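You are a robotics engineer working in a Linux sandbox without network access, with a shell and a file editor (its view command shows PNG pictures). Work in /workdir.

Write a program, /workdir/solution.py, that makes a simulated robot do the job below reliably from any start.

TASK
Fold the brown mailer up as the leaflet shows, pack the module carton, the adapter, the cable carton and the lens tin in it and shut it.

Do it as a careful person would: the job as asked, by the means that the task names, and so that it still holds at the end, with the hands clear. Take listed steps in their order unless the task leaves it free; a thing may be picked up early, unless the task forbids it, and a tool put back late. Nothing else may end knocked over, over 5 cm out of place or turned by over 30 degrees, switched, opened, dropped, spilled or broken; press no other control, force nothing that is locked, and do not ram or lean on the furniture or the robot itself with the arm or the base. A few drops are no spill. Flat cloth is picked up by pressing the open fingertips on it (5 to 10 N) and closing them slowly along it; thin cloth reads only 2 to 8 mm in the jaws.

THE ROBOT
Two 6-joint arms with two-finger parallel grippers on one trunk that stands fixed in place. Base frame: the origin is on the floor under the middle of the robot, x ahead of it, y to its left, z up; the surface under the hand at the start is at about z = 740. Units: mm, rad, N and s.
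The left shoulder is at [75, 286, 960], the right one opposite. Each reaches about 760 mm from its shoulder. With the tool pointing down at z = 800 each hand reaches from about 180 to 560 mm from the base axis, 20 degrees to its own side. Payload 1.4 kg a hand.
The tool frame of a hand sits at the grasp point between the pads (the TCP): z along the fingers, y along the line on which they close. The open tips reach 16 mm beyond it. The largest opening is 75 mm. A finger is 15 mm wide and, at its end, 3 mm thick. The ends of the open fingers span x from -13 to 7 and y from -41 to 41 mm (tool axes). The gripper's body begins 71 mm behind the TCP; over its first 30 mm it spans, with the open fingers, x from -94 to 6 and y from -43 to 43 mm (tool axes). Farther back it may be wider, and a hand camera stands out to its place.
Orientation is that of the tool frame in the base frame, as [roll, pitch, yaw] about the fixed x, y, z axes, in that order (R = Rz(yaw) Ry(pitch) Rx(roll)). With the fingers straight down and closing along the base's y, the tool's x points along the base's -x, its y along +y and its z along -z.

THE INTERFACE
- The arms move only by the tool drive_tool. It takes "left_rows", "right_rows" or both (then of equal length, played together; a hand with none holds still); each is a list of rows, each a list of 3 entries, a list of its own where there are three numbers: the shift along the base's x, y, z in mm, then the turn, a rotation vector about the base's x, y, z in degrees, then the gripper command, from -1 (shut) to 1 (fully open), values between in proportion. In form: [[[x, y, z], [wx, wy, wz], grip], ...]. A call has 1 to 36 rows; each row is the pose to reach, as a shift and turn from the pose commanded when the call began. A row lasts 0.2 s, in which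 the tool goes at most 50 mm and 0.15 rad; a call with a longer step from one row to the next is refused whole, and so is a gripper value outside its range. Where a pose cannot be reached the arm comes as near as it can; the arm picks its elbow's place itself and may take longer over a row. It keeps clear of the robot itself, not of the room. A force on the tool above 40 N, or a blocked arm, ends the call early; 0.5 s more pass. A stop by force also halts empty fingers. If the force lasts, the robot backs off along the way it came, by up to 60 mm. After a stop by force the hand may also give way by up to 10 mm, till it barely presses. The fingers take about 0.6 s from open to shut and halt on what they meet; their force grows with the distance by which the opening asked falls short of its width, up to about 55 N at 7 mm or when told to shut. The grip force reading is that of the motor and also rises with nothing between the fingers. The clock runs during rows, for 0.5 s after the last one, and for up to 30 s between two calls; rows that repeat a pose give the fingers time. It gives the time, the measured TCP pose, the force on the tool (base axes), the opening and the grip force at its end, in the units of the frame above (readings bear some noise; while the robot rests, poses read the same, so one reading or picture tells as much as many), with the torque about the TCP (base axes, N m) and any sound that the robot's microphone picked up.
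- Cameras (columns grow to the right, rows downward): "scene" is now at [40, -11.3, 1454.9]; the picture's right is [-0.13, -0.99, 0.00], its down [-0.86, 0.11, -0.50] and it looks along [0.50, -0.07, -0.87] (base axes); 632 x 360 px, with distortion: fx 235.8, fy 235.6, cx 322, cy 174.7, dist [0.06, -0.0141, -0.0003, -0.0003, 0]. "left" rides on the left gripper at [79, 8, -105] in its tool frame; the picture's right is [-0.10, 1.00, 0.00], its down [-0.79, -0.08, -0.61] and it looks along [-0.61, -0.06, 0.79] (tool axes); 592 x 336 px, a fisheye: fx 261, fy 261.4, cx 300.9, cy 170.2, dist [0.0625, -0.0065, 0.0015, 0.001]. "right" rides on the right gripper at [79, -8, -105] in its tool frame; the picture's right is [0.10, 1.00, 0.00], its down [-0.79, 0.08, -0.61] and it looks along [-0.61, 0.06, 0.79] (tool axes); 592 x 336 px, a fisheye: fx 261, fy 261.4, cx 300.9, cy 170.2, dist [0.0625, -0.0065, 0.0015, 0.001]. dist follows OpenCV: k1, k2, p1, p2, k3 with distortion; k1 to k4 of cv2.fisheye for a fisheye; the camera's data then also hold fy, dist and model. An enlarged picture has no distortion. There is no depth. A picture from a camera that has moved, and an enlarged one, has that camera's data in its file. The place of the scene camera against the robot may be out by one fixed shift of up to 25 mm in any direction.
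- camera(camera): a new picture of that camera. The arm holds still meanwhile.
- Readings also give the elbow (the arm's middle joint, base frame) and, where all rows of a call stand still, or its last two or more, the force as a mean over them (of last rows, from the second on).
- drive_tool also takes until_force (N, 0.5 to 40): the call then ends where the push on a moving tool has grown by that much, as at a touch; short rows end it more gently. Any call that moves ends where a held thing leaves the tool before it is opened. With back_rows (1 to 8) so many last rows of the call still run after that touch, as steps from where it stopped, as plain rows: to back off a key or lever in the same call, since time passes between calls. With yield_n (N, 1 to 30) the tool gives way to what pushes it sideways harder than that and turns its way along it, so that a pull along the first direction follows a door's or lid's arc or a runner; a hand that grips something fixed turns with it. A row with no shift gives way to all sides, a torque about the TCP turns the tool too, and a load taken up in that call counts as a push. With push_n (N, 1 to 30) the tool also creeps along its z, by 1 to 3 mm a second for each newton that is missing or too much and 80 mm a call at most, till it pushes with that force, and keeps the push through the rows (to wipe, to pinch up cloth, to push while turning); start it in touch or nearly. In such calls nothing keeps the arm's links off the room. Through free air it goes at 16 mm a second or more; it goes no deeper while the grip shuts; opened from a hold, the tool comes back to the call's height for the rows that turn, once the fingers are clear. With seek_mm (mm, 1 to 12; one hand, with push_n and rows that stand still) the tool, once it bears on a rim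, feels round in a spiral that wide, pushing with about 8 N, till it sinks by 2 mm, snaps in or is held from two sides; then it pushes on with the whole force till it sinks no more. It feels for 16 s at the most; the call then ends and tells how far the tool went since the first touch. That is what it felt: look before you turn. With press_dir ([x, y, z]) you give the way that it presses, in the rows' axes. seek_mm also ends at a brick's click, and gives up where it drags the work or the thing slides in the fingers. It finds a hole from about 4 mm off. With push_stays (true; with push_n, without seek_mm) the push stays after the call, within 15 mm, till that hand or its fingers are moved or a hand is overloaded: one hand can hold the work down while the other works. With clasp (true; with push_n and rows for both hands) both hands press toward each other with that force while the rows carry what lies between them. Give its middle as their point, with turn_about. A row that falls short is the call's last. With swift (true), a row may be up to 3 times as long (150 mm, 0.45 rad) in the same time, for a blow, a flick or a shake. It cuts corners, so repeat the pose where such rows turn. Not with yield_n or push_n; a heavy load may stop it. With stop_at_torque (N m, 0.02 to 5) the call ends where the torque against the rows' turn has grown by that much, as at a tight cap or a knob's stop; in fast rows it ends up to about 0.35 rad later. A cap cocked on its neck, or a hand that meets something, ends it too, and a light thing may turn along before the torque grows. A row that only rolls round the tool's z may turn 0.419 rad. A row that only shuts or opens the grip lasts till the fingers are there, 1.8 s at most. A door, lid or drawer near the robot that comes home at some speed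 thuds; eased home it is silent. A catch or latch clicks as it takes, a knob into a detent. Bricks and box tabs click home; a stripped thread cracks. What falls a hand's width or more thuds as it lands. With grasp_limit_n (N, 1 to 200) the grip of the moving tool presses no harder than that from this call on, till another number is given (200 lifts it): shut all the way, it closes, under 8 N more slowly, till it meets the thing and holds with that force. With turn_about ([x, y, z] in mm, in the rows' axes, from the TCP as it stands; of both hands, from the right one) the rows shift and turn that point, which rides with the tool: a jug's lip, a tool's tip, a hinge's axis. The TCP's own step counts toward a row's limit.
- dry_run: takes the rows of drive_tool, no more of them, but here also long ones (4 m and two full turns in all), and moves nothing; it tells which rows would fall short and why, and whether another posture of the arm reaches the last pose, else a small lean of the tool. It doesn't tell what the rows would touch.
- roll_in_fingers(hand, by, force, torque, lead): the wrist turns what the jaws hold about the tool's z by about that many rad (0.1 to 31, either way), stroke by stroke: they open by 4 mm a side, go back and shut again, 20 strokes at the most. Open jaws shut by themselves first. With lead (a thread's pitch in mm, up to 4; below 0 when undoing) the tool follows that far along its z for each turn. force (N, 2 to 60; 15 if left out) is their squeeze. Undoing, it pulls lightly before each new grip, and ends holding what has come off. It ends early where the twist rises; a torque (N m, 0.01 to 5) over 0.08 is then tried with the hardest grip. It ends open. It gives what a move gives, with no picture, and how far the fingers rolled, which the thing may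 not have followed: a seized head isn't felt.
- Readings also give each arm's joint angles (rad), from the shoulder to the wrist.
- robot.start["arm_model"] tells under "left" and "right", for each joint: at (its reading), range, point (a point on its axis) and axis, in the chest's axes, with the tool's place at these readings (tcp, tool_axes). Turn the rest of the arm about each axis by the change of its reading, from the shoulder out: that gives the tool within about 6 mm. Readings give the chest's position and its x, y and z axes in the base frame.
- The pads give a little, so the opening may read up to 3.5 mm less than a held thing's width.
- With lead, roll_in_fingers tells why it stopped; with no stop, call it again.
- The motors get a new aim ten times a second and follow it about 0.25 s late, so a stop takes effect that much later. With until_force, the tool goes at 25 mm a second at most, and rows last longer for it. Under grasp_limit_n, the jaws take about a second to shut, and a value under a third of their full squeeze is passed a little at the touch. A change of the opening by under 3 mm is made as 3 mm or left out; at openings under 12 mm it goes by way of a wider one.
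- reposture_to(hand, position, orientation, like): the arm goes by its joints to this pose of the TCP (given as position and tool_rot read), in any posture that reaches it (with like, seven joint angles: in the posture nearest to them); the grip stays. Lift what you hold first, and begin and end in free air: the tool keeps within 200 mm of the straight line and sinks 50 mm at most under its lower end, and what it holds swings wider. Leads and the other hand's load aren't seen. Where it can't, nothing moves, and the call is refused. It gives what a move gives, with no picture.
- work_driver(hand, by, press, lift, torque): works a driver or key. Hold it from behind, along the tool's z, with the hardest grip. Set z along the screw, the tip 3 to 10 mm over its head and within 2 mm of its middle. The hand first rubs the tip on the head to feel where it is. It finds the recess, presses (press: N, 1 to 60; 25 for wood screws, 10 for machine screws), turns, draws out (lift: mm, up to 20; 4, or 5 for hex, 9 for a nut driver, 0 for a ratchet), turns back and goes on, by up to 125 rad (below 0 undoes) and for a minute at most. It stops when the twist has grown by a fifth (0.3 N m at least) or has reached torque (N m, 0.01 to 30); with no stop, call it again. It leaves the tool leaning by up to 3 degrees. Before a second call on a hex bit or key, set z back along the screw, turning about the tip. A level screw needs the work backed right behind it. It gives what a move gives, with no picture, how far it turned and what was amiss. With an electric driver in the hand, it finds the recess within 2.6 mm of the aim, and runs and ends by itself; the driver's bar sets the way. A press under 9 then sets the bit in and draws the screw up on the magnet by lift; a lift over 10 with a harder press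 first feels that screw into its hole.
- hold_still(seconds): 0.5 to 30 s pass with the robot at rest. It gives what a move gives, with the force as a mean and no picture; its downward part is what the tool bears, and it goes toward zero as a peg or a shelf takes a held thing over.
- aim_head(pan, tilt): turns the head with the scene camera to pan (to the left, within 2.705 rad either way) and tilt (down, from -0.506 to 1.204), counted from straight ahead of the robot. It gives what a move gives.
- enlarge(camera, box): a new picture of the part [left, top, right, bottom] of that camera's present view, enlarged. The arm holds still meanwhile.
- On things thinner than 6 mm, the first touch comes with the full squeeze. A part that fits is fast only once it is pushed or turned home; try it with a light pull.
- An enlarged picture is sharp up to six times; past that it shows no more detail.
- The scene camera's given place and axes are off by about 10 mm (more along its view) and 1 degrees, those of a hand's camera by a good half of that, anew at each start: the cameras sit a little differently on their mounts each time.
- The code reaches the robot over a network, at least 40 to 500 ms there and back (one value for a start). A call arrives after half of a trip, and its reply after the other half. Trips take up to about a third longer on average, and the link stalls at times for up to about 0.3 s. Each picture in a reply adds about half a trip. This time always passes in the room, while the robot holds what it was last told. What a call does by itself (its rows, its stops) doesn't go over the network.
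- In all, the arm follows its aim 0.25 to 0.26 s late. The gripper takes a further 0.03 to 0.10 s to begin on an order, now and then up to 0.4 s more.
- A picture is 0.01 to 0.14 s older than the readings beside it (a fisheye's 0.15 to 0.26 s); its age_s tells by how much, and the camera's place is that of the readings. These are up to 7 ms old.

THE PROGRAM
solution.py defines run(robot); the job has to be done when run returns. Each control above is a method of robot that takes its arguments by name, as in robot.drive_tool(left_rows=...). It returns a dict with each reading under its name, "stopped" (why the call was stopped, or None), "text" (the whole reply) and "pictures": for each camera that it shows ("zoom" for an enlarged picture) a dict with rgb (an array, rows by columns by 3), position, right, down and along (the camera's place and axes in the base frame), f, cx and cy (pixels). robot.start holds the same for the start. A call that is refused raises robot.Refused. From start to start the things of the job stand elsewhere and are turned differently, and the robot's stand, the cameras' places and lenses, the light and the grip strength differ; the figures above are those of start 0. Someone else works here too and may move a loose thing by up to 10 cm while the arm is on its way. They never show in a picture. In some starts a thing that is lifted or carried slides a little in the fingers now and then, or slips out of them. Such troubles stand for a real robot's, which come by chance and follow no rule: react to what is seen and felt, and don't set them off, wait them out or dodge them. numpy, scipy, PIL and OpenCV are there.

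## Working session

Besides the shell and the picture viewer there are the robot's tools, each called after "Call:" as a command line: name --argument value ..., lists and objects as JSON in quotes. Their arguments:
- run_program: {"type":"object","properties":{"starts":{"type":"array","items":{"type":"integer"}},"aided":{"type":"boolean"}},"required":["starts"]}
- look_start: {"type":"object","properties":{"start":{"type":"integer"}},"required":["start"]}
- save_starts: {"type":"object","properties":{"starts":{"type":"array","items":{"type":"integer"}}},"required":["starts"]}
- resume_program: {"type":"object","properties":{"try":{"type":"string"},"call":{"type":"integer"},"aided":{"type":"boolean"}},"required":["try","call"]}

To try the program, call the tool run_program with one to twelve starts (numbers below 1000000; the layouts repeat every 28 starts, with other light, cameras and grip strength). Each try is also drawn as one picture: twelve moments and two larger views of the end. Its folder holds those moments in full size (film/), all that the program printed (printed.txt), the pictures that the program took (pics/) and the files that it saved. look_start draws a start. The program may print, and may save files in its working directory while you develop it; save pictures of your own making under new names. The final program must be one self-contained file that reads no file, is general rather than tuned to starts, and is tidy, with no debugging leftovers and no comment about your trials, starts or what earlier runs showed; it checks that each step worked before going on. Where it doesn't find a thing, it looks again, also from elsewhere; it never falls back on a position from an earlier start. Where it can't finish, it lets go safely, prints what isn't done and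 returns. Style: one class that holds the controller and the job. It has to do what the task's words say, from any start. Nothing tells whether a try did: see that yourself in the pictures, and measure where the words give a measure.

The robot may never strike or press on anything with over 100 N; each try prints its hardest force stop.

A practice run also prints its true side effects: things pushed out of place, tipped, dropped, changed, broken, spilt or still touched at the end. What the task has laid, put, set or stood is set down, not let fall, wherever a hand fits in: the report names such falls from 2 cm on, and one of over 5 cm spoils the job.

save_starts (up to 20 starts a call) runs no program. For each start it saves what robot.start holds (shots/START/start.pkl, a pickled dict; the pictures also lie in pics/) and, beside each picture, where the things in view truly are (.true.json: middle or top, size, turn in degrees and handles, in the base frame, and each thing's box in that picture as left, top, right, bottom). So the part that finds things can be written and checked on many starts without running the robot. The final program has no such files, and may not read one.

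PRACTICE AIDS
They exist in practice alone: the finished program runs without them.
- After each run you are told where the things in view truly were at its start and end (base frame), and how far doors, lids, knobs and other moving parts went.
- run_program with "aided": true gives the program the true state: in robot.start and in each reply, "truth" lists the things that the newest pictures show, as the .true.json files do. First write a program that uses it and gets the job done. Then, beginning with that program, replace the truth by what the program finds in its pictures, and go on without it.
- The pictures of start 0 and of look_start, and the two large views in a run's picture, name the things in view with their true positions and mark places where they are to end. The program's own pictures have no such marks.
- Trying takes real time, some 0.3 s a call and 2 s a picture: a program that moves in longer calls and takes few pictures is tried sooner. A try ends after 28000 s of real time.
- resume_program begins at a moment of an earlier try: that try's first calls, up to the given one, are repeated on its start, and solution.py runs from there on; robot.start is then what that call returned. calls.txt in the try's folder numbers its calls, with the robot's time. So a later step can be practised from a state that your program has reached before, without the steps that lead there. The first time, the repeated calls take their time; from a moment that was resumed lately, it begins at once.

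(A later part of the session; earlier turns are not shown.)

```bash
cd /workdir; cat src/c_fold.py
```

```text
    # ------------------------------------------------------------ working on the mailer

    def at(self, rotation, point, part=(0, 0, 0), push=None, **more):
        """A station in the mailer's frame that brings a part of the hand to a point."""
        if push is not None:
            more["push"] = self.box[:3, :3] @ push
        return dict(pose=self.box @ pose(rotation, np.subtract(point, rotation @ part)), **more)

    def on_arc(self, rotation, crease, degrees, radius, part=(0, 0, 0), inward=0, onward=0, **more):
        """A station on a panel's outer face, pushing toward the crease and on round it."""
        along, normal = swung(crease, degrees)
        return self.at(rotation, crease.origin + radius * along - CARD / 2 * normal, part,
                       onward * normal - inward * along, **more)

    def where(self, hand, part=(0, 0, 0)):
        return carry(invert(self.box) @ self.actual(hand), part)

    def fold_felt(self, hand, crease, part=(0, 0, 0)):
        """How far a panel is folded whose outer face the hand bears on."""
        arm = self.where(hand, part) - crease.origin
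        out, up = arm @ crease.out, arm @ crease.up
        return (np.degrees(np.arctan2(up, out) + CARD / 2 / np.hypot(up, out)) + 90) % 360 - 90

    def go(self, hand, speed, *stations):
        self.move(speed=speed, **{hand: stations})

    def come(self, hand, first, *more):
        """Brings a free hand to a station over all that is in the way, and then through further ones."""
        way = self.route(hand, first["pose"], self.heights())
        self.go(hand, 35, *[{**first, **station, "rows": 1} for station in way], *more)

    def wait(self, seconds):
        self.reading = self.robot.hold_still(seconds=seconds)

    def hold(self, hand, rotation, point, force=14, top=0.0):
        """Presses the card to the table, or a thing of that height to the card."""
        point = np.array([*point, 3.5 + top])
        self.go(hand, 30, self.at(rotation, point + 45 * UP, grip=-1), self.at(rotation, point + 10 * UP))
        self.go(hand, 6, self.at(rotation, point), dict(push=-force * UP))
        if abs(self.where(hand)[2] - top) > 9:
            raise Trouble(f"the {hand} hand does not rest on the mailer")

    def hold_floor(self, hand):
        s, rotation = SIDE[hand], tilt(hand, 20, 27)
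        self.come(hand, self.at(rotation, (s * 70, -30, 120), grip=-1), self.at(rotation, (s * 22, -5, 70)))
        self.hold(hand, rotation, (s * 22, -5))

    def hold_wall(self, hand):
        """Sets the slightly open fingers astride a side wall and presses it down. Gives the station to leave by."""
        s, rotation, grip = SIDE[hand], tilt(hand, 55, 3), grip_for(11)
        upper = pad_tip(rotation, grip, UP)
        away = self.at(rotation, (s * 150, -15, 105), grip=grip)
        self.come(hand, away, self.at(rotation, (s * 106, -8, 64), upper))
        self.settle(hand, 2)
        self.go(hand, 4, self.at(rotation, (s * 92, -8, 64), upper))
        self.go(hand, 4, self.at(rotation, (s * 92, -8, 59), upper, (0, 0, -3)))
        self.go(hand, 6, dict(push=self.box[:3, :3] @ (-2 * s, 0, -14)))
        if self.where(hand, upper)[2] < 50:
            raise Trouble(f"the {hand} hand has missed the wall")
        return away

    def hold_load(self, hand):
        """Presses on a packed thing in the front row. Gives the station to leave by."""
        body, rotation = self.things["adapter" if hand == "left" else "lens tin"], tilt(hand, 2, 26)
        u, v, _ = carry(invert(self.box), body.place[:3, 3]) + (8 * (hand == "left"), 6, 0)
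        away = self.at(rotation, (u, -50, 125), grip=-1)
        self.come(hand, away)
        self.hold(hand, rotation, (u, min(v, -18)), top=body.size[2])
        return away

    def let_go(self, hand, height=75):
        self.go(hand, 10, dict(push=(0, 0, 0)), dict(pose=raised(self.goal(hand), height)))

    def step_aside(self, hand):
        self.go(hand, 30, self.at(tilt(hand, 30, 15), (SIDE[hand] * 190, -20, 110), push=(0, 0, 0)))

    def pinch(self, hand, *stations):
        self.go(hand, 8, *stations, dict(rows=2))
        if not 0.8 < self.reading[hand + "_finger_gap"] < 7:
            raise Trouble(f"the {hand} hand has missed the card")

    def lift_edge(self, hand, rotation, part, crease, radius, force, lifting):
        """Sets a finger on the table beside a flat panel, pushes it against the panel's edge
        and lifts that by friction, through the given stations."""
        def reach():
            arm = self.where(hand, part) - crease.origin
            return np.hypot(arm @ crease.out, arm @ crease.up)

        out = np.array(crease.out, float)
        edge = crease.origin + radius * out - UP
        for more in (0, 1, -1):
            beside = edge + 11 * out
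            self.go(hand, 30, self.at(rotation, beside + 45 * UP, part, (0, 0, 0)), self.at(rotation, beside + 10 * UP, part))
            self.settle(hand, 2.5)
            self.go(hand, 4, self.at(rotation, beside, part, -(3 + more) * UP), self.at(rotation, edge, part, -2 * out - 2.5 * UP),
                    self.at(rotation, edge, part, -(force + more) * out - 1.5 * UP))
            before = reach()
            self.tell('edge', [hand])
            self.go(hand, 6, *lifting)
            self.tell(f'lifted {radius:.0f} {before:.1f} {reach():.1f}', [])
            if reach() > min(before, radius) - 8:
                return
        raise Trouble(f"the card slips off the {hand} hand")

    def press_fold(self, hand, crease, degrees, part=(0, 0, 0)):
        """Bears on a panel until it is folded that far, and gives the crease time to set."""
        normal = self.box[:3, :3] @ swung(crease, degrees)[1]
        for _ in range(5):
            short = degrees - self.fold_felt(hand, crease, part)
            if short < 3 or self.push[hand] @ normal > 12:
                break
            self.go(hand, 3, dict(push=self.push[hand] + normal * min(0.16 * short, 2.5)))
        self.wait(6)
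        self.tell(f'pressed {self.fold_felt(hand, crease, part):.0f} {self.push[hand] @ normal:.1f}', [])

    # ------------------------------------------------------------ the front and back walls

    def crease_front_wall(self):
        """Tips the floor up about the back crease, takes the front wall by its faces and keeps
        it upright while the floor comes down again. Ends with the fingers astride the wall."""
        hinge, facing = Crease(np.array([68, 56.5, 0]), (0, -1, 0), UP), (1, 0, 0)
        holding, rotation, grip = lean(40, -100, (-1, 0, 0)), lean(7, 0, facing), grip_for(66)
        part = pad_tip(rotation, grip, (0, -1, 0))
        self.come("left", self.at(holding, (-60, 80, 90), grip=-1))
        self.hold("left", holding, (-50, 90), 18)
        self.come("right", self.at(rotation, (68, -130, 70), part, grip=grip))

        def tipped(degrees, radius, inward, onward):
            leaning = lean(np.interp(degrees, (24, 47, 70, 90), (7, 20, 20, 0)), 0, facing)
            opening = grip_for(np.interp(degrees, (35, 60), (66, 38)))
            return self.on_arc(leaning, hinge, degrees, radius, pad_tip(leaning, opening, (0, -1, 0)),
                               inward, onward, grip=opening)

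        def astride(floor, wall, **more):
            point = hinge.origin + 113 * swung(hinge, floor)[0] + 33 * swung(hinge, wall)[0]
            return self.at(lean(90 - wall, 0, facing), point, **more)

        self.lift_edge("right", rotation, part, hinge, 170.3, 6, [tipped(3, 170, 6, 0.5), tipped(12, 170, 6, 1), tipped(24, 169, 5.5, 1.5)])
        self.go("right", 9, tipped(35, 168, 4, 1.5), tipped(47, 166, 2.5, 1.2))
        self.tell('47', [])
        self.go("right", 9, tipped(60, 160, 0.8, 1.2), tipped(78, 146, 0.5, 1.2))
        self.tell('up', ['right'])
        self.folds["back wall"] = 35
        self.pinch("right", astride(77, 81, grip=-1, rows=5))
        self.wait(3)
        self.go("right", 10, astride(55, 70, push=(0, 0, 0)))
        self.let_go("left", 25)
        self.go("left", 30, self.at(lean(40, -90, (-1, 0, 0)), (-205, 88, 60)))
        self.go("right", 10, astride(30, 76, push=-UP), astride(12, 83))
        self.go("right", 8, astride(0, 90, push=-3 * UP))
        self.folds["front wall"] = 45
        self.tell('upright', ['right'])

    def raise_front_wall(self):
        front, holding = Crease(np.array([68, -56.5, 0]), (0, -1, 0), UP), lean(38, -85)
        rotation = lean(10, 0, (1, 0, 0))
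        part = pad_tip(rotation, 0, (0, -1, 0))
        fresh = self.folds["front wall"] < 35
        if fresh:
            self.crease_front_wall()
            self.go("left", 30, self.at(holding, (-205, 12, 85)))
        else:
            self.come("left", self.at(holding, (-205, 12, 85), grip=-1))
        self.go("left", 30, self.at(holding, (-60, 12, 80)))
        self.hold("left", holding, (-50, 12))
        if fresh:
            self.go("right", 8, self.on_arc(rotation, front, 88, 36, part, 0, 1, grip=0, rows=4))
        else:
            start = self.folds["front wall"]
            self.come("right", self.at(rotation, (68, -70 - 57 * np.cos(np.radians(start)), 85), part, grip=0))
            self.go("right", 8, self.at(rotation, (68, -70 - 57 * np.cos(np.radians(start)), 32), part),
                    self.on_arc(rotation, front, max(start, 75), 45, part, 0, 1.5))
        self.go("right", 5, *[self.on_arc(rotation, front, degrees, 44, part, 0, force)
                              for degrees, force in [(90, 2.5), (105, 3), (125, 4), (150, 5)]])
        self.press_fold("right", front, 152, part)
        self.go("right", 8, *[self.on_arc(rotation, front, degrees, radius, part)
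                              for degrees, radius in [(125, 46), (100, 48), (70, 55), (65, 85)]])
        self.folds["front wall"] = 85
        self.let_go("left")

    def raise_back_wall(self):
        """Hooks a finger under the lid, which stands off the table by now, and swings it over."""
        def hooked(degrees, radius, u, slope, bearing, force=0.0):
            return self.on_arc(lean(slope, bearing), Crease(np.array([u, 56.5, 0]), (0, 1, 0), UP),
                               degrees, radius, onward=force)

        self.come("left", self.at(lean(45, -80), (-125, -15, 75), grip=-1))
        self.hold("left", lean(45, -80), (-125, -15))
        start = self.folds["back wall"]
        swing = [(25, 190, 56, 58, 62), (42, 188, 56, 58, 68, 0.3), (60, 184, 56, 58, 78, 0.7),
                 (85, 182, 56, 55, 90, 1.2), (108, 175, 50, 45, 90, 1.5)]
        swing = swing[max(0, sum(station[0] < start - 6 for station in swing) - 1):]
        degrees, radius, _, slope, bearing = swing[0][:5]
        self.come("right", dict(hooked(degrees + 5, radius, 185, slope, bearing), grip=-1))
        self.go("right", 12, hooked(degrees, radius, 110, slope, bearing), hooked(*swing[0][:5]))
        self.tell('hook', ['right'])
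        self.go("right", 10, *[hooked(*station) for station in swing[1:]])
        self.go("right", 10, hooked(118, 110, 20, 35, 90, 2.5), hooked(135, 100, 10, 35, 90, 3),
                hooked(146, 75, 10, 35, 90, 4.5), hooked(150, 46, 10, 35, 90, 7))
        self.press_fold("right", Crease(np.array([10, 56.5, 0]), (0, 1, 0), UP), 150)
        self.go("right", 10, hooked(125, 50, 10, 35, 90), hooked(100, 60, 20, 35, 90), hooked(70, 70, 40, 35, 90),
                self.at(lean(35, 80), (190, 100, 70)))
        self.folds["back wall"] = 85
        self.let_go("left")

    # ------------------------------------------------------------ the ears

    def fold_ears(self, hand):
        s, back, front = SIDE[hand], f"{hand} back ear", f"{hand} front ear"
        self.hold_floor(OTHER[hand])

        def behind(ear, degrees, radius, off, rotation, force):
            along, normal = swung(ear, degrees)
            return self.at(rotation, ear.origin + radius * along - off * normal, push=force * normal)

        if self.folds[back] < 68:
            ear = Crease(np.array([s * 95, 56.5, 11]), (s, 0, 0), (0, -1, 0))
            self.come(hand, self.at(tilt(hand, 48, 5), (s * 190, 80, 70), grip=-1),
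                      self.at(tilt(hand, 48, 0), (s * 175, 92, 25)), self.at(tilt(hand, 48, 0), (s * 136, 90, 12)))
            self.go(hand, 9, *[behind(ear, degrees, radius, off, tilt(hand, *angles), force)
                               for degrees, radius, off, angles, force in [
                (-10, 41, 6.5, (48, 0, 0), 0.8), (20, 41, 6.5, (48, 0, 0), 0.8), (55, 40, 5.5, (46, 12, 0), 0.8),
                (90, 39, 4.5, (45, 28, 0), 0.8), (120, 39, 5.5, (35, 38, 20), 0.8), (143, 39, 6.5, (25, 42, 20), 1.5),
                (154, 39, 6.5, (22, 42, 20), 1.5)]])
            self.wait(3)
            self.go(hand, 15, self.at(tilt(hand, 30, 35, 10), (s * 72, 2, 25), push=(0, 0, 0)),
                    self.at(tilt(hand, 30, 30, 10), (s * 85, -10, 75)))
            self.folds[back] = 82
            self.tell('back ear', [])
        if self.folds[front] < 68:
            ear = Crease(np.array([s * 95, -56.5, 11]), (s, 0, 0), (0, 1, 0))
            self.come(hand, self.at(tilt(hand, 40, 20, 90), (s * 140, -88, 80), grip=-1),
                      self.at(tilt(hand, 44, 20, 90), (s * 136, -86, 12)))
            self.go(hand, 9, *[behind(ear, degrees, radius, off, tilt(hand, 45, ahead, 90), 0.8)
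                               for degrees, radius, off, ahead in [(-10, 41, 4.5, 20), (20, 41, 4.5, 20), (55, 40, 5.5, 15),
                                                                   (90, 39, 5.5, 8), (120, 39, 5.5, 2), (150, 39, 5.5, 0)]])
            self.wait(3)
            self.go(hand, 12, self.at(tilt(hand, 35, 5, 90), (s * 70, -14, 35), push=(0, 0, 0)),
                    self.at(tilt(hand, 35, 10, 90), (s * 85, -14, 85)))
            self.folds[front] = 82
            self.tell('front ear', [])
        self.step_aside(hand)
        self.let_go(OTHER[hand])

    def square_walls(self, hand):
        """Pushes the front and back walls upright; the ears, standing on the floor, keep them so."""
        s, rotation = SIDE[hand], tilt(hand, 25, 10, 90)
        self.come(hand, self.at(rotation, (s * 75, -88, 85), grip=-1), self.at(rotation, (s * 70, -82, 42)))
        self.go(hand, 6, self.at(rotation, (s * 70, -60, 42), push=(0, 1.5, 0)))
        self.go(hand, 12, self.at(rotation, (s * 70, -80, 42), push=(0, 0, 0)), self.at(rotation, (s * 100, -80, 90)))
        rotation = lean(40, s * 90)
        self.go(hand, 30, self.at(tilt(hand, 35, 10, 30), (s * 190, 0, 80)), self.at(rotation, (s * 180, 100, 45)),
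                self.at(rotation, (s * 80, 95, 42)))
        self.go(hand, 6, self.at(rotation, (s * 70, 66, 42), push=(0, -1.5, 0)))
        self.go(hand, 12, self.at(rotation, (s * 80, 92, 42), push=(0, 0, 0)))
        self.go(hand, 30, self.at(rotation, (s * 190, 95, 50)))
        self.tell('squared', [])

    # ------------------------------------------------------------ the rolled side walls

    def crease_inner_wall(self, hand):
        """Pushes on the inner wall's edge and swings it up about the wall's top."""
        s, radius = SIDE[hand], 64.5
        out, plumb = np.array([s, 0, 0]), tilt(hand, -1, -2, -2)
        crease = Crease(np.array([s * 156.2, -30, 0]), out, UP)

        def on_edge(degrees, share=1.0):
            along, normal = swung(crease, degrees)
            push = 1.8 * min(1, 0.15 + degrees / 45) * normal - np.interp(degrees, (20, 50), (7, 5.5)) * along
            point = crease.origin + radius * along + 3 * np.cos(np.radians(min(degrees, 90))) * out
            return self.at(tilt(hand, -1, -2, np.interp(degrees, (50, 100), (-2, -62))), point, push=share * push)

        self.come(hand, self.at(plumb, (s * 240, -30, 75), grip=-1))
        self.lift_edge(hand, plumb, (0, 0, 0), crease, radius + 3, 8, list(map(on_edge, (12, 25, 38, 50))))
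        self.go(hand, 7, *map(on_edge, (63, 76, 89, 102, 115, 128)))
        self.wait(3)
        self.go(hand, 10, on_edge(110, 0.8), on_edge(93, 0.6), on_edge(75, 0.3))
        self.go(hand, 12, self.at(plumb, crease.origin + (radius + 25) * swung(crease, 75)[0], push=(0, 0, 0)))
        self.folds[f"{hand} wall top"], self.folds[f"{hand} inner wall"] = 68, 0
        self.tell('creased', [])

    def crease_outer_wall(self, hand):
        """Takes the raised inner wall by its faces and lifts the outer wall with it."""
        s = SIDE[hand]
        crease = Crease(np.array([s * 98.2, -26, 0]), (s, 0, 0), UP)
        outer = self.folds[f"{hand} outer wall"]
        inner = outer + self.folds[f"{hand} wall top"] + self.folds[f"{hand} inner wall"]

        def on_wall(outer, inner, distance, ahead=20, **more):
            point = crease.origin + 58 * swung(crease, outer)[0] + distance * swung(crease, inner)[0]
            return self.at(tilt(hand, 90 - inner, ahead), point, **more)

        self.go(hand, 12, on_wall(outer, inner, 80, 18, grip=0.2), on_wall(outer, inner, 38, 18))
        self.pinch(hand, dict(grip=-1, rows=4))
        self.go(hand, 8, *[on_wall(outer, inner, 38, push=1.5 * swung(crease, outer)[1])
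                           for outer, inner in [(15, 78), (40, 88), (72, 98)]])
        self.wait(2)
        self.go(hand, 12, on_wall(45, 95, 40, push=(0, 0, 0)), dict(grip=0.3, rows=3),
                self.at(tilt(hand, 10, 20), (s * 140, -26, 122)))
        self.folds[f"{hand} outer wall"] = 38
        self.tell('carried', [])

    def astride_wall(self, hand, u, w, inward, gap, across=0.0, down=0.0):
        s, rotation, grip = SIDE[hand], tilt(hand, inward, 18), grip_for(gap)
        return self.at(rotation, (s * u, -26, w), pad_tip(rotation, grip, (s, 0, 0)), (-s * across, 0, -down),
                       grip=grip, rows=3)

    def cage_wall(self, hand):
        """One finger pushes the outer wall up while the other rolls the inner wall down."""
        self.go(hand, 20, self.astride_wall(hand, 215, 95, 35, 48), self.astride_wall(hand, 200, 38, 44, 48))
        for station in [(160, 36, 44, 48, 0.7, 0), (125, 39, 44, 48, 1.2, 0), (102, 47, 40, 48, 1.4, 0),
                        (101.5, 35, 30, 48, 1.2, 1), (101, 26, 12, 40, 1, 1.5), (101, 14, 3, 38, 0.5, 2.5),
                        (101, 5, -2, 36, 0, 3), (101, 4, -3, 27, 0, 1.5), (101, 4, -3, 19, 0, 1)]:
            self.go(hand, 6, self.astride_wall(hand, *station), dict(rows=1))
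        self.tell('caged', [hand])
        self.mark('caged_' + hand)

    def lock_wall(self, hand):
        """Squeezes the inner wall's foot over its slots till the tabs click in."""
        s = SIDE[hand]
        self.go(hand, 6, self.astride_wall(hand, 102, 4, -6, 13, 0, 1), dict(rows=1))
        self.tell(f'cage {self.reading[hand + "_finger_gap"]} {self.reading[hand + "_gripper_force"]}', [hand])
        self.move(speed=6, squeeze=16, **{hand: [self.astride_wall(hand, 100.5, 2.5, -9, 8, 0, 4), dict(rows=4)]})
        self.tell(f'squeeze {self.reading[hand + "_finger_gap"]} {self.reading[hand + "_gripper_force"]}', [hand])
        self.move(speed=12, squeeze=200, **{hand: [dict(grip=grip_for(23), rows=3), self.astride_wall(hand, 106, 6, -2, 23),
                                                   self.astride_wall(hand, 106, 80, 0, 23)]})
        rotation = tilt(hand, 5, 15)
        self.go(hand, 12, self.at(rotation, (s * 93, -10, 80), grip=-1))
        self.go(hand, 5, self.at(rotation, (s * 93, -10, 60)), dict(push=-10 * UP))
        self.tell('seat', [hand])
        self.let_go(hand, 45)
        self.folds.update({f"{hand} {name}": 90 for name in ("outer wall", "wall top", "inner wall", "front ear", "back ear")})

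    def roll_wall(self, hand):
        self.hold_floor(OTHER[hand])
        outer = self.folds[f"{hand} outer wall"]
        inner = self.folds[f"{hand} wall top"] + self.folds[f"{hand} inner wall"]
        if not self.locked:
            self.square_walls(hand)
        if outer < 25 and inner < 45:
            self.crease_inner_wall(hand)
        else:
            self.come(hand, self.at(tilt(hand, 22, 18), (SIDE[hand] * 190, -26, 130), grip=0.2))
        if outer < 25:
            self.crease_outer_wall(hand)
        clicks = self.clicks
        self.cage_wall(hand)
        self.lock_wall(hand)
        if self.clicks > clicks:
            self.locked.add(hand)
            self.folds.update({"front wall": 89, "back wall": 89})
        self.step_aside(hand)
        self.let_go(OTHER[hand])

    # ------------------------------------------------------------ the lid

    def fold_wing(self, hand):
        """Hooks the wing's edge with the side of a finger, whose tip then lays the wing on the lid."""
        def behind(degrees, radius, up_finger, angles, force):
            rotation, hinge = tilt(hand, *angles), 56 - 55 * np.sin(np.radians(self.folds["lid"]))
            crease = Crease(np.array([s * 87.3, hinge, 112 + 0.5 * up_finger]), (s, 0, 0), (0, -1, 0))
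            part = tip_corner(rotation, swung(crease, degrees)[1]) * (1, 1 + up_finger / 22, 1) - up_finger * UP
            return self.on_arc(rotation, crease, degrees, radius, part, 0, force)

        s, holder = SIDE[hand], OTHER[hand]
        away = self.hold_wall(holder) if self.folded(20, "tuck") else self.hold_load(holder)
        self.come(hand, self.at(tilt(hand, 50, 15), (s * 200, 30, 120), grip=-1), self.at(tilt(hand, 55, 15), (s * 165, 85, 114)))
        self.go(hand, 12, behind(-22, 52, 22, (55, 15, 0), 0))
        self.go(hand, 7, *[behind(*station) for station in [
            (0, 48, 22, (55, 18, 0), 1.5), (20, 48, 22, (55, 30, 5), 2.5), (45, 48, 19, (50, 45, 20), 2.5),
            (68, 48, 15, (47, 54, 40), 2.5), (95, 36, 0, (47, 54, 40), 2.5), (125, 37, 0, (47, 54, 40), 2.5),
            (150, 38, 0, (47, 54, 40), 2.5), (172, 38, 0, (45, 58, 50), 3.5), (180, 38, 0, (45, 58, 50), 4.5)]])
        self.wait(3)
        self.go(hand, 12, self.at(tilt(hand, 40, 45, 30), (s * 64, 0, 108), push=(0, 0, 0)),
                self.at(tilt(hand, 40, 30, 10), (s * 110, -25, 115)))
        self.folds[f"{hand} wing"] = 95
        self.step_aside(hand)
        self.let_go(holder, 50)
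        self.go(holder, 25, away)

    def fold_tuck(self):
        """Takes the tuck flap by its faces and bends it forward."""
        def on_tuck(ahead, lid, tuck, distance, **more):
            return self.at(tilt("right", 0, ahead, 90), on_lid(lid, tuck, distance)[0] + (28, 0, 0), **more)

        lid, tuck = self.folds["lid"], self.folds["tuck"]
        self.come("right", self.at(tilt("right", 10, 45, 60), (60, -30, 200), grip=0.8), on_tuck(30 + tuck, lid, tuck, 64))
        self.go("right", 12, on_tuck(25 + tuck, lid, tuck, 14))
        self.pinch("right", on_tuck(25 + tuck, 0, 25 + tuck, 12, grip=-1, rows=5))
        self.go("right", 10, on_tuck(55, -3, 58, 12), on_tuck(85, -6, 91, 12))
        self.wait(3)
        self.go("right", 10, on_tuck(50, 4, 46, 12))
        self.go("right", 12, dict(grip=-0.3, rows=3), on_tuck(50, 4, 46, 70))
        self.folds.update(lid=7, tuck=43)
        self.go("right", 30, self.at(tilt("right", 10, 45, 60), (140, -60, 200)))

    def swing_lid(self):
        """The near finger keeps the tuck flap bent in while the far one brings the lid down."""
        aside, ahead = np.array([10, 0, 0]), np.array([0, 1, 0])

        def on_tuck(lid, tuck, distance, slope, gap, onward=0.0, along_push=0.0, outside=1.5):
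            point, along, normal = on_lid(lid, tuck, distance, outside)
            rotation, grip = tilt("right", 0, slope, 90), grip_for(gap)
            part = pad_tip(rotation, grip, -ahead) * (1 + 3 / gap * (lid + tuck < 90 + slope))
            return self.at(rotation, point + aside, part, onward * normal + along_push * along, grip=grip)

        def far(grip):
            return pad_tip(tilt("right", 0, 0, 90), grip, ahead)

        def on_top(lid, slope, back, down, gap=47):
            borne = np.clip((lid - self.folds["lid"] - 8) / 28, 0, 1)
            return self.at(tilt("right", 0, slope, 90), on_lid(lid, 0, -46, 1.5)[0] + aside, far(grip_for(gap)),
                           (0, back + 1.5 * (1 - borne), -down * borne), grip=grip_for(gap), rows=4)

        def felt():
            return self.fold_felt("right", Crease(np.array([0, 57.5, 58.2]), UP, -ahead), far(self.grip["right"]))

        lid, tuck = self.folds["lid"], self.folds["tuck"]
        slope = np.interp(lid, (7, 40), (25, 15))
        self.come("right", on_tuck(lid, tuck, 60, slope + 5, 66, outside=45))
        self.go("right", 15, on_tuck(lid, tuck, 41, slope, 66, outside=12))
        self.settle("right", 1.5)
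        self.go("right", 7, on_tuck(lid, tuck, 41, slope, 66, 0.3))
        for station in [(12, 65, 41, 22, 66, 1.8, -0.3), (25, 80, 41, 20, 66, 2.6, -0.3), (40, 88, 41, 15, 62, 2.7)]:
            if station[0] > lid or station[0] == 40:
                self.go("right", 7, on_tuck(max(min(lid, 48), station[0]), *station[1:]))
        self.tell('near', ['right'])
        for station in [(48, 7, 2, 1.5, 53), (55, 14, 1.5, 2.5, 50), (62, 21, 1.5, 3.5), (68, 21, 1.2, 4.5)]:
            self.go("right", 5, on_top(*station))
            if felt() < station[0] - 14:
                raise Trouble("the lid catches")
            self.settle("right", 2.5)
            self.tell(f'both {felt():.0f}', ['right'])
        for force in (5, 6.5, 8):
            if felt() > 70:
                break
            self.go("right", 5, on_top(72, 17, 0.8, force))
        self.tell(f'entered {felt():.0f}', ['right'])
        if felt() > 67:
            self.go("right", 5, on_top(76, 12, -0.5, 5), on_top(82, 4, -0.5, 6), on_top(90, -4, 0, 8))
            self.wait(5)
        self.tell(f'pressed {felt():.0f}', [])
        self.folds.update(lid=min(90, felt()), tuck=90)
        self.let_go("right", 60)

    def inspect_lid(self):
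        """From above a half open lid looks like a shut one, so a hand looks from the side as well."""
        self.inspect({"lid": (-20, 95), "tuck": (0, 110)})
        self.come("right", self.at(tilt("right", 42, 10), (250, -45, 130), grip=1), dict(rows=2))
        lid = rough_lid(self.look("right"), self.box, self.folds)
        self.note('side view', lid)
        self.park()
        if abs(lid - self.folds["lid"]) > 12:
            self.folds["lid"] = lid
            self.inspect({"lid": (lid - 10, lid + 5), "tuck": (0, 110)})
        if not self.folded(30, "lid"):
            self.inspect_wings()

    def inspect_wings(self):
        self.inspect({"lid": (-20, 35), "left wing": (0, 125), "right wing": (0, 125)})

    def fold_wings(self):
        for hand in HANDS * 2:
            self.attempt(f"folding the {hand} wing", lambda: self.fold_wing(hand), self.inspect_wings,
                         lambda: self.folded(89, f"{hand} wing"))

    def shut_lid(self):
        self.fold_wings()
        self.hold_wall("left")
        if self.folds["tuck"] < 30:
            self.fold_tuck()
            self.inspect({"lid": (-20, 40), "tuck": (0, 90)})
        if self.folds["tuck"] >= 30:
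            self.swing_lid()
        self.let_go("left", 40)
```

```bash
cd /workdir; cat src/d_pack.py src/e_slide.py src/f_job.py
```

```text
    # ------------------------------------------------------------ the table and the things on it

    def survey(self):
        """Finds the things that are not yet packed, the table's edge and what else stands on it."""
        wanted, things = [name for name in THINGS if name not in self.packed], {}
        for ahead in (250, 130):
            self.park(ahead=ahead)
            self.look()
            views = [self.zoom([(x, side * y, TABLE) for x in (230, 790) for y in (-20, 560)]) for side in (-1, 1)]
            paints = [paint_map(view.rgb) for view in views]
            for name in (name for name in wanted if name not in things):
                found = [find_thing(view, self.masked(view, seen, name), THINGS[name], (200, -620), (600, 1240))
                         for view, seen in zip(views, paints)]
                for score, body in sorted(found, key=lambda match: -match[0]):
                    body = self.spot(name, body) if score > 0.3 and name not in things else None
                    if body is not None:
                        things[name] = body
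            if len(things) == len(wanted):
                self.things.update(things)
                return self.draw_map(views, paints)
        raise Trouble("not in sight: " + ", ".join(name for name in wanted if name not in things))

    def spot(self, name, body, hand=None):
        """The thing as a close view shows it near where it is thought to be, or None."""
        middle = body.place[:3, 3]
        view = self.look(hand) if hand else self.zoom([middle - 70, middle + 70])
        paints = paint_map(view.rgb) if hand else self.masked(view, paint_map(view.rgb), name)
        score, body = find_thing(view, paints, THINGS[name], middle[:2] - 45, (90, 90), middle[2])
        self.note('   spot', name, hand, score, body and body.place[:2, 3], body and heading(body.place))
        expected = (hand or self.inside(middle)) and body is not None and np.linalg.norm(body.place[:3, 3] - middle) < 14
        return body if score > (0.45 if expected else 0.68) else None

    def masked(self, view, paints, name):
        """The paints without the other packed things, and with a mark where the front wall may hide this one."""
        masked = np.uint8(paints)
        for other in set(self.packed) - {name}:
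            hull = cv2.convexHull(np.int32(project(view, np.vstack(body_corners(self.things[other])))))
            cv2.fillConvexPoly(masked, hull, paint("card"))
        if self.locked:
            masked[silhouette(view, panel_poses(self.box, self.folds), ["front wall"]) > 0] = HIDDEN
        own = (paints == paint(THINGS[name].paint)) & (THINGS[name].paint != "white")
        return np.where(own, paints, masked)

    def draw_map(self, views, paints):
        kinds = [("mat",), ("red",), ("red", "white", "card")]
        right, left = (top_view(view._replace(rgb=np.float32(np.dstack(
            [np.isin(seen, [paint(name) for name in kind]) for kind in kinds]))),
            MAP_CORNER, MAP_SIZE, MAP_STEP, TABLE) for view, seen in zip(views, paints))
        middle = cells((0, 0))[1]
        mat, red, tall = np.moveaxis(np.uint8(np.hstack([right[:, :middle], left[:, middle:]]) > 0.4), -1, 0)
        starts = cv2.morphologyEx(mat, cv2.MORPH_OPEN, disc(8))[:, middle - 160:middle + 160].argmax(0)
        self.edge = MAP_CORNER[0] + MAP_STEP * np.percentile(starts, 25)
        eye, poses = views[0].pose[:3, 3], panel_poses(self.box, self.folds)
        known = [np.vstack(body_corners(body)) for body in self.things.values()]
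        known += [carry(poses[name], panel.corners) for name, panel in PANELS.items()]
        foreign = 1 - widened(np.max([shadow(eye, points) for points in known], axis=0), 8)
        foreign[:cells((self.edge + 10, 0))[0]] = 0
        low = np.maximum(red, cv2.morphologyEx(1 - mat, cv2.MORPH_OPEN, disc(5))) * foreign
        tall = cv2.morphologyEx(tall * foreign, cv2.MORPH_CLOSE, disc(5))
        self.clutter = np.maximum(14 * low, 80 * cv2.morphologyEx(tall, cv2.MORPH_OPEN, disc(14)))
        self.bare = 1 - low
        self.bare[:cells((self.edge + 10, 0))[0]] = 0

    def heights(self, but=None, box=None, folds=None):
        """How high the table is built up, cell by cell."""
        heights = patch() if self.clutter is None else self.clutter.copy()
        solids = [np.vstack(body_corners(body)) for name, body in self.things.items() if name != but]
        if self.box is not None:
            poses = panel_poses(self.box if box is None else box, self.folds if folds is None else folds)
            solids += [carry(poses[name], panel.corners) for name, panel in PANELS.items()]
        for points in solids:
            top = np.uint8(np.clip(points[:, 2].max() - TABLE, 0, 255))
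            heights = np.maximum(heights, top * patch(cv2.convexHull(np.float32(points[:, :2]))[:, 0]))
        return widened(heights, 5)

    # ------------------------------------------------------------ taking and setting down

    def strain(self, hand, heights, tip, width):
        """How awkward it is to come to a thing with the fingertips there; None if it cannot be done."""
        poses = [tip, backed(tip, 25), backed(tip, 70), raised(tip, 35)]
        room = min(headroom(heights, place, min(OPENING, width + 24)) for place in poses)
        if room < 0.5:
            return None
        postures = []
        for place in poses:
            postures.append(self.posture(hand, place))
            if postures[-1] is None or np.abs(postures[-1] - postures[0]).max() > 1:
                return None
        return abs(postures[0][5]) + 0.3 * abs(postures[0][4] - np.pi / 2)

    def grasps(self, hand, heights, body, bearings, leans):
        """The grasps that can be made, lean by lean and the easiest first."""
        for degrees, skew, short in leans:
            turns = range(0, 360, 20) if body.round else [bearing + side for bearing in bearings for side in {skew, -skew}]
            grasps = [grasp_on(body, bearing, degrees, short / (1 + body.round)) for bearing in turns]
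            strains = [self.strain(hand, heights, grasp.frame @ grasp.tip, grasp.width) for grasp in grasps]
            for _, _, index in sorted((grasp.width > 50, strain, index) for index, (grasp, strain)
                                      in enumerate(zip(grasps, strains)) if strain is not None):
                yield grasps[index]

    def packing_grasp(self, name, body, heights):
        """A grasp with which the thing can be set on its berth, or None."""
        thing = THINGS[name]
        bearings, leans = ((90, 270), (8, 18, 0, 26)) if thing.berth[1] > 0 else ((0, 180), (22, 26))
        return next(self.grasps(thing.hand, heights, body, bearings, [(degrees, 0, 0) for degrees in leans]), None)

    def take(self, name, choose):
        """Lifts a thing by the grasp that `choose` gives for it. False if it has to be sought anew."""
        hand = THINGS[name].hand
        for _ in range(3):
            before, grasp = self.things[name], choose(self.things[name])
            if grasp is None:
                return False
            tip, wide = grasp.frame @ grasp.tip, grip_for(grasp.width + 24)
            way = self.route(hand, backed(tip, 70), self.heights())
            self.move(speed=40, **{hand: [dict(station, grip=wide, rows=1) for station in way] + [dict(rows=2)]})
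            body = self.spot(name, before, hand)
            if body is None:
                return False
            change = invert(before.place) @ body.place
            angle = 0 if body.round else (heading(change) + 90) % 180 - 90
            self.things[name] = body._replace(place=before.place @ slide(*change[:2, 3], angle))
            if np.linalg.norm(change[:2, 3]) < 12 and abs(angle) < 10 and (body.size == before.size).all():
                break
        else:
            return False
        tip = self.things[name].place @ invert(before.place) @ tip
        self.move(speed=20, **{hand: [dict(pose=backed(tip, 32))]})
        self.settle(hand, 1.5)
        self.move(speed=8, **{hand: [dict(pose=tip), dict(rows=1)]})
        self.move(squeeze=25, **{hand: [dict(grip=-1, rows=1), dict(rows=6)]})
        if self.holds(hand, grasp):
            self.move(speed=10, **{hand: [dict(pose=raised(tip, 35))]})
        if not self.holds(hand, grasp):
            self.release(hand, OPENING, 15)
        return self.grip[hand] < -0.99

    def holds(self, hand, grasp):
        self.note('   holds', self.reading[hand + "_finger_gap"], grasp.width, self.reading[hand + "_gripper_force"])
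        return -7 < self.reading[hand + "_finger_gap"] - grasp.width < 12

    def release(self, hand, gap, height=35):
        self.move(squeeze=200, **{hand: [dict(grip=grip_for(gap), rows=1), dict(rows=3)]})
        self.move(speed=12, **{hand: [dict(pose=raised(self.goal(hand), height), push=(0, 0, 0))]})

    def set_down(self, hand, grasp, tip, play):
        height = self.goal(hand)[2, 3] - tip[2, 3]
        self.settle(hand, 1.5)
        self.move(speed=10, **{hand: [dict(pose=blend(tip, self.goal(hand), 0.3))]})
        self.move(speed=5, **{hand: [dict(pose=tip), dict(push=(0, 0, -1), rows=2)]})
        self.release(hand, self.reading[hand + "_finger_gap"] + play if self.holds(hand, grasp) else grasp.width, height)

    # ------------------------------------------------------------ making room

    def plan_move(self, name, body, banned, tray):
        """A grasp, and a frame to bring it to off the banned cells, from where the thing can be
        packed if any such place is free."""
        hand = THINGS[name].hand
        heights, later = self.heights(name), self.heights(name, *tray)
        free = cv2.erode(self.bare * (1 - banned) * (np.maximum(heights, later) == 0), disc(18))
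        base = self.true[hand].points[0, :2]
        places = np.array([(x, y) for x in range(280, 680, 15) for y in range(-550, 551, 15)])
        places = places[free[tuple(cells(places).T)] > 0]
        room = cv2.distanceTransform(free, cv2.DIST_L2, 3)[tuple(cells(places).T)] * MAP_STEP
        reach = np.linalg.norm(places - base, axis=1)
        cost = (0.3 * np.linalg.norm(places - body.place[:2, 3], axis=1) + np.maximum(np.abs(reach - 420), 50)
                - 4 * np.minimum(room, 40))
        places = places[np.argsort(cost)][np.sort(cost) < np.inf][:400]
        leans = [(10, 0, 0), (25, 0, 0), (35, 0, 0), (44, 0, 0), (44, 0, 10), (44, 20, 8), (48, 0, 14), (48, 20, 12),
                 (52, 0, 15), (52, 20, 13)]
        spare = None
        for grasp in islice(self.grasps(hand, heights, body, (90, 270, 0, 180), leans), 3):
            for place in places[np.linalg.norm(places - base, axis=1) < 620][:120:2]:
                outward = np.degrees(np.arctan2(*(place - base)[::-1]))
                for bearing in outward + np.array([0, 45, -45, 80, -80]):
                    frame = pose(rot_z(bearing), (*place, TABLE))
                    moved = body._replace(place=frame @ invert(grasp.frame) @ body.place)
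                    if (widened(patch(body_corners(moved)[0]), 6) * (banned | 1 - self.bare | (heights > 0))).any():
                        continue
                    if self.strain(hand, heights, frame @ grasp.tip, grasp.width) is None:
                        continue
                    if self.packing_grasp(name, moved, later) is not None:
                        return grasp, frame
                    spare = spare or (grasp, frame)
        return spare

    def move_thing(self, name, banned, tray):
        """Sets a thing down somewhere else on the table."""
        hand, plan = THINGS[name].hand, []

        def choose(body):
            plan[:] = self.plan_move(name, body, banned, tray) or [None]
            return plan[0]

        if self.take(name, choose):
            grasp, frame = plan
            self.note('move', name, 'to', frame[:2, 3], heading(frame))
            tip = frame @ grasp.tip
            self.move(speed=30, **{hand: self.route(hand, raised(tip, 35), self.heights(name))})
            self.set_down(hand, grasp, tip, 20)
            self.things[name] = self.things[name]._replace(place=frame @ invert(grasp.frame) @ self.things[name].place)

    def in_the_way(self, banned):
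        return [name for name, body in self.things.items()
                if name not in self.packed and (patch(body_corners(body)[0]) * banned).any()]

    def clear(self, banned):
        """Moves the things off the banned cells, to where they can be packed from."""
        for _ in range(5):
            astray = self.in_the_way(banned)
            if not astray:
                return
            for name in astray:
                self.guarded(f"moving the {name}", lambda: self.move_thing(name, banned, (self.home, TRAY)))
            self.survey()
        raise Trouble("there is no room to fold the mailer")

    def elbow_room(self):
        return patch(flat(self.home, both_sides(HALF_ELBOW_ROOM)))

    def clear_workplace(self):
        self.survey()
        self.clear(self.elbow_room())

    # ------------------------------------------------------------ packing

    def inside(self, points, margin=0):
        """Whether these points lie within the walls of the folded tray, by a margin along u and v."""
        return len(self.locked) == 2 and (np.abs(carry(invert(self.box), points)[..., :2]) + margin < (90, 55)).all()

    def stowed(self, body):
        """Whether a thing lies in the mailer, clear of where the wings and the tuck flap go."""
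        return self.inside(body_corners(body)[0], (6, 1))

    def pack(self, name):
        hand, plan = THINGS[name].hand, []

        def choose(body):
            plan[:] = [self.packing_grasp(name, body, self.heights(name))]
            return plan[0]

        if choose(self.things[name]) is None:
            near = widened(patch(flat(self.box, both_sides([(150, -90), (150, 90)]))), 60)
            self.move_thing(name, near, (self.box, self.folds))
        elif self.take(name, choose):
            self.bring_in(name, plan[0])

    def bring_in(self, name, grasp):
        """Carries a thing round the lid and over the wall and sets it on its berth."""
        thing, hand = THINGS[name], THINGS[name].hand
        frame = self.box @ berth_frame(thing, grasp.width)
        tip = frame @ grasp.tip
        over = pose(at=74 * frame[:3, 2] - 8 * (thing.berth[1] < 0) * self.box[:3, 1]) @ tip
        beside = pose(tip[:3, :3], carry(self.box, (SIDE[hand] * 235, -25, 42)))
        self.move(speed=30, **{hand: self.route(hand, beside, self.heights(name))})
        if self.holds(hand, grasp):
            rise = pose(tip[:3, :3], carry(self.box, (SIDE[hand] * 150, -25, 82)))
            self.move(speed=20, **{hand: [dict(pose=rise), dict(pose=over)]})
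        if not self.holds(hand, grasp):
            return self.move(squeeze=200, **{hand: [dict(grip=1)]})
        self.things[name] = self.things[name]._replace(place=self.box @ raised(slide(*thing.berth, 90), CARD / 2))
        self.set_down(hand, grasp, tip, 13)

    def check_packed(self, name):
        """Looks where a thing has got to, and finds all of them anew if that is not in the mailer."""
        self.inspect({"lid": (-20, 30)})
        body = self.spot(name, self.things[name]) if self.inside(self.things[name].place[:3, 3]) else None
        if body is None:
            self.survey()
        else:
            self.things[name] = body
        self.note('packed?', name, carry(invert(self.box), self.things[name].place[:3, 3]), heading(invert(self.box) @ self.things[name].place))
        if self.stowed(self.things[name]):
            self.packed.append(name)

    # ------------------------------------------------------------ bringing the blank to where it can be folded

    def rank_pushes(self, goal):
        """The pushes that can be made, by how near they and a further one bring the blank to its goal."""
        bases = [spot_of(self.true[hand].points[0]) for hand in HANDS]
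        rim = spot_of(outline_marks(OUTLINE, 25)[0] - BLANK_MIDDLE)
        fixtures, things = self.clutter > 0, patch(*(body_corners(body)[0] for body in self.things.values()))

        def within_reach(tips):
            near = np.zeros(len(tips), bool)
            for base in bases:
                outward = np.cos(np.angle((tips[:, -1] - tips[:, 0]) / (tips[:, -1] - base)))
                near |= np.abs(tips - base).max(1) < np.interp(outward, (0.2, 0.45, 0.8), (610, 520, 470))
            return near & (tips.real.min(1) > max(300, self.edge + 22))

        def crowding(layer, spots, margin):
            room = cv2.distanceTransform(np.uint8(layer == 0), cv2.DIST_L2, 3) * MAP_STEP
            depth = np.maximum(0, margin - room[tuple(np.moveaxis(cells(point_of(spots)), -1, 0))]).max(2)
            return np.maximum(0, depth[:, 1:] - depth[:, :1]).mean(1)

        middles, yaws, tips = pushed(*blank_state(self.box), slice(None))
        rims = middles[..., None] + np.exp(1j * yaws)[..., None] * rim
        costs = (0.35 * blank_miss(middles[:, -1], yaws[:, -1], goal) + 0.04 * PUSHES.length
                 + 6 * crowding(fixtures, rims, 30) + crowding(things, rims, 15)
                 + 3 * np.maximum(0, min(self.edge + 110, middles[0, 0].real) - middles.real.min(1)))
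        usable = np.flatnonzero(within_reach(tips))
        for index in usable:
            state = middles[index, -1], yaws[index, -1]
            later, turned, tips = pushed(*state, [0, 3, 6])
            misses = blank_miss(later[:, -1], turned[:, -1], goal) + 4 + 0.08 * PUSHES.length
            costs[index] += misses[within_reach(tips)].min(initial=blank_miss(*state, goal))
        return usable[np.argsort(costs[usable])]

    def pushing_hand(self, tips, facing):
        """A hand and its rotation for a push along these places. Its flat side is toward the card,
        and it leans so that the fingertip does not dig into the table."""
        heights, points = self.heights(), point_of(tips)
        ways = unit(np.gradient(points, axis=0))
        for reaching, trailing in [(0, 10), (0, 0), (0, 20), (18, 10), (18, 0), (32, 0)]:
            options = []
            for hand, spin in product(HANDS, range(0, 360, 30)):
                outward = np.degrees(np.angle(tips.mean() - spot_of(self.true[hand].points[0])))
                rotation = (turn(np.radians(trailing) * np.cross(UP, ways[4])) @ rot_z(outward) @ rot_y(-reaching)
                            @ rot_z(spin) @ aim(-UP, (-1, 0, 0)))
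                places, postures = [pose(rotation, point) for point in points], []
                if (abs(np.angle(spot_of(rotation[:, 0]) / facing)) > 1.7
                        or min(headroom(heights, place, 0) for place in places) < -8):
                    continue
                for index, height in [(-1, 45), (-1, 0), (4, 0), (0, 0), (0, 45)]:
                    postures.append(self.posture(hand, raised(places[index], height), 0.15))
                    if postures[-1] is None or digging(self.true[hand], postures[-1], ways[index]) > 0.5 + height:
                        break
                else:
                    if np.abs(np.diff(postures, axis=0)).max() < 1.5:
                        options.append((np.abs(postures).max(0)[5] - 2 * min(np.min(postures, axis=0)[2], 1.3), hand, rotation))
            if options:
                return min(options, key=lambda option: option[0])[1:]
        return None

    def push_blank(self):
        """Makes the best push toward the blank's place with a fingertip on the table, if nothing has to be moved for it."""
        middle, yaw = blank_state(self.box)
        for index in self.rank_pushes(self.home)[:60]:
            middles, yaws, tips = (stages[index] for stages in pushed(middle, yaw, slice(None)))
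            tips = np.r_[middle + np.exp(1j * yaw) * PUSHES.landing[index], tips]
            choice = self.pushing_hand(tips, (tips[1] - tips[0]) * np.exp(1j * (yaws[3] - yaw)))
            if choice is not None:
                break
        else:
            raise Trouble("the flat mailer is out of reach")
        places = [blank_at(*state) for state in zip(middles, yaws)]
        swept = widened(patch(*(flat(place, OUTLINE) for place in places)), 5)
        if self.in_the_way(swept):
            return self.clear(np.maximum(widened(swept, 25), self.elbow_room()))
        hand, rotation = choice
        part = tip_corner(rotation, -UP)
        stations = [pose(rotation, point - rotation @ part * UP) for point in point_of(tips)]
        self.come(hand, dict(pose=raised(stations[0], 45), grip=-1), dict(pose=raised(stations[0], 10)))
        self.settle(hand, 2.5)
        self.go(hand, 4, dict(pose=stations[0], push=-2.5 * UP))
        self.go(hand, 9, *[dict(pose=station, push=point_of(2.5 * step / abs(step), -2.5))
                           for station, step in zip(stations[1:], np.diff(tips))], dict(rows=2))
        self.tell(f'push {PUSHES.bearing[index]:.0f} {PUSHES.length[index]}', [hand])
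        self.go(hand, 12, dict(pose=pose(at=point_of(0.8 * (tips[0] - tips[1]) * np.exp(1j * (yaws[-1] - yaw)), 3))
                               @ self.actual(hand), push=(0, 0, 0)))
        self.let_go(hand, 40)
        self.box = places[-1]
        self.note('meant', self.box[:2, 3], heading(self.box))

    def slide_blank(self):
        for _ in range(25):
            if blank_miss(*blank_state(self.box), self.home) < 9:
                return
            self.guarded("pushing the flat mailer", self.push_blank)
            self.inspect({})
        raise Trouble("the flat mailer cannot be brought to its place")

    def place_blank(self):
        """Clears the things away and pushes the blank to the middle, its front wall toward the robot:
        either with room for a finger on the table before it, or out over the table's edge."""
        self.survey()
        ahead = max(395, self.edge + 144) if self.edge < 275 else self.edge + 88
        self.home = pose(rot_z(-90), (ahead, 0, TABLE + CARD / 2))
        self.slide_blank()
        self.clear_workplace()
        self.calibrate()
        self.mark('ready')

    def strayed(self):
        change = invert(self.home) @ self.box
        return np.linalg.norm(change[:2, 3] * (0.6, 1)) > 16 or abs(heading(change)) > 5.5

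    def put_back(self):
        """Brings a mailer that has been shifted back to its place."""
        if self.folded(76, "front wall"):
            self.guarded("sliding the mailer back", self.realign)
            self.inspect({})
        elif not self.folded(20, "front wall"):
            self.slide_blank()
        if not self.locked:
            self.clear_workplace()

    def realign(self):
        """Takes the mailer by its standing front wall and slides it back to its place."""
        for hand in sorted(HANDS, key=lambda h: SIDE[h] * self.box[1, 3]):
            tip = pose(tilt(hand, 5, 0, 90), (SIDE[hand] * 35, -57, 38))
            start, end = self.box @ tip, self.home @ tip
            if all(self.posture(hand, place, 0.05, False) is not None for place in (raised(start, 50), start, end)):
                self.come(hand, dict(pose=raised(start, 50), grip=grip_for(32)))
                self.go(hand, 10, dict(pose=start))
                self.pinch(hand, dict(grip=-1, rows=4))
                self.go(hand, 8, dict(pose=end, push=-UP))
                self.settle(hand, 4)
                self.box = self.home
                self.go(hand, 15, dict(grip=grip_for(20), push=(0, 0, 0), rows=3), dict(pose=raised(end, 55)))
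                return
        raise Trouble("the mailer is out of reach")

    # ------------------------------------------------------------ the job

    def withdraw(self):
        """Sets down what a hand holds and takes the hands off whatever they touch."""
        for hand in sorted(HANDS, key=lambda h: -self.push[h][2]):
            gap, here = self.reading[hand + "_finger_gap"], self.actual(hand)
            self.go(hand, 10, dict(pose=here, push=(0, 0, 0), rows=3))
            if gap > 14 and self.grip[hand] < -0.99:
                self.go(hand, 6, dict(pose=raised(here, max(-110, TABLE + 7 - here[2, 3]))))
                self.release(hand, gap + 14, 75)
            elif here[2, 3] < TABLE + 215:
                self.move(squeeze=200, **{hand: [dict(grip=grip_for(gap + 14), rows=3)]})
                self.go(hand, 12, dict(pose=backed(self.goal(hand), 60)))

    def guarded(self, what, step):
        """Does a step and parks the hands, after taking them off the work if it has gone wrong."""
        for action in (step, self.withdraw, self.withdraw):
            try:
                action()
                return self.park()
            except (Trouble, self.robot.Refused) as trouble:
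                print(f"{what}: {trouble}")
        raise Trouble("the hands are not free to move")

    def attempt(self, what, step, check, done, tries=5):
        """Does a step until a look shows that it has worked; puts right what has been shifted meanwhile."""
        for count in range(tries):
            if done():
                self.mark(what.replace(' ', '_'))
                return
            if self.strayed():
                self.put_back()
            if count > 1 and len(self.locked) < 2:
                self.guarded("the things", self.clear_workplace)
            self.guarded(what, step)
            check()
        if not done():
            raise Trouble(f"{what} did not succeed in {tries} tries")

    def folded(self, degrees, *names):
        return all(self.folds[name] >= degrees for name in names)

    def fold_tray(self):
        def inspect_walls():
            self.inspect({"front wall": (0, 110), "back wall": (0, 110)})

        self.attempt("raising the front wall", self.raise_front_wall, inspect_walls, lambda: self.folded(76, "front wall"))
        self.attempt("raising the back wall", self.raise_back_wall, inspect_walls, lambda: self.folded(76, "back wall"))
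        walls = {"front wall": (74, 100), "back wall": (70, 100)}
        for hand in HANDS[::-1]:
            ears = dict.fromkeys([f"{hand} back ear", f"{hand} front ear"], (-20, 110))
            self.attempt(f"folding the {hand} ears", lambda: self.fold_ears(hand),
                         lambda: self.inspect({**walls, **ears}), lambda: self.folded(68, *ears))
        for hand in HANDS:
            side = dict.fromkeys([f"{hand} outer wall", f"{hand} wall top", f"{hand} inner wall"], (0, 100))
            self.attempt(f"rolling the {hand} wall", lambda: self.roll_wall(hand),
                         lambda: self.inspect(side if self.locked else {**side, **walls}),
                         lambda: hand in self.locked and self.folded(80, f"{hand} outer wall"))

    def pack_things(self):
        self.survey()
        for name in THINGS:
            self.attempt(f"packing the {name}", lambda: self.pack(name), lambda: self.check_packed(name),
                         lambda: name in self.packed, 8)

    def close_mailer(self):
        self.fold_wings()
        self.attempt("shutting the lid", self.shut_lid, self.inspect_lid, lambda: self.folded(85, "lid"))

    def do_job(self):
        stages = [("looking at the flat mailer", self.calibrate), ("bringing it into place", self.place_blank),
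                  ("folding the tray", self.fold_tray), ("packing the things", self.pack_things),
                  ("shutting the lid", self.close_mailer)]
        for index, (_, stage) in enumerate(stages):
            try:
                stage()
            except (Trouble, self.robot.Refused) as trouble:
                print(f"Given up: {trouble}. Not done: " + "; ".join(what for what, _ in stages[index:]))
                return self.guarded("letting go", self.withdraw)
        print("The mailer is folded, packed and shut.")
```

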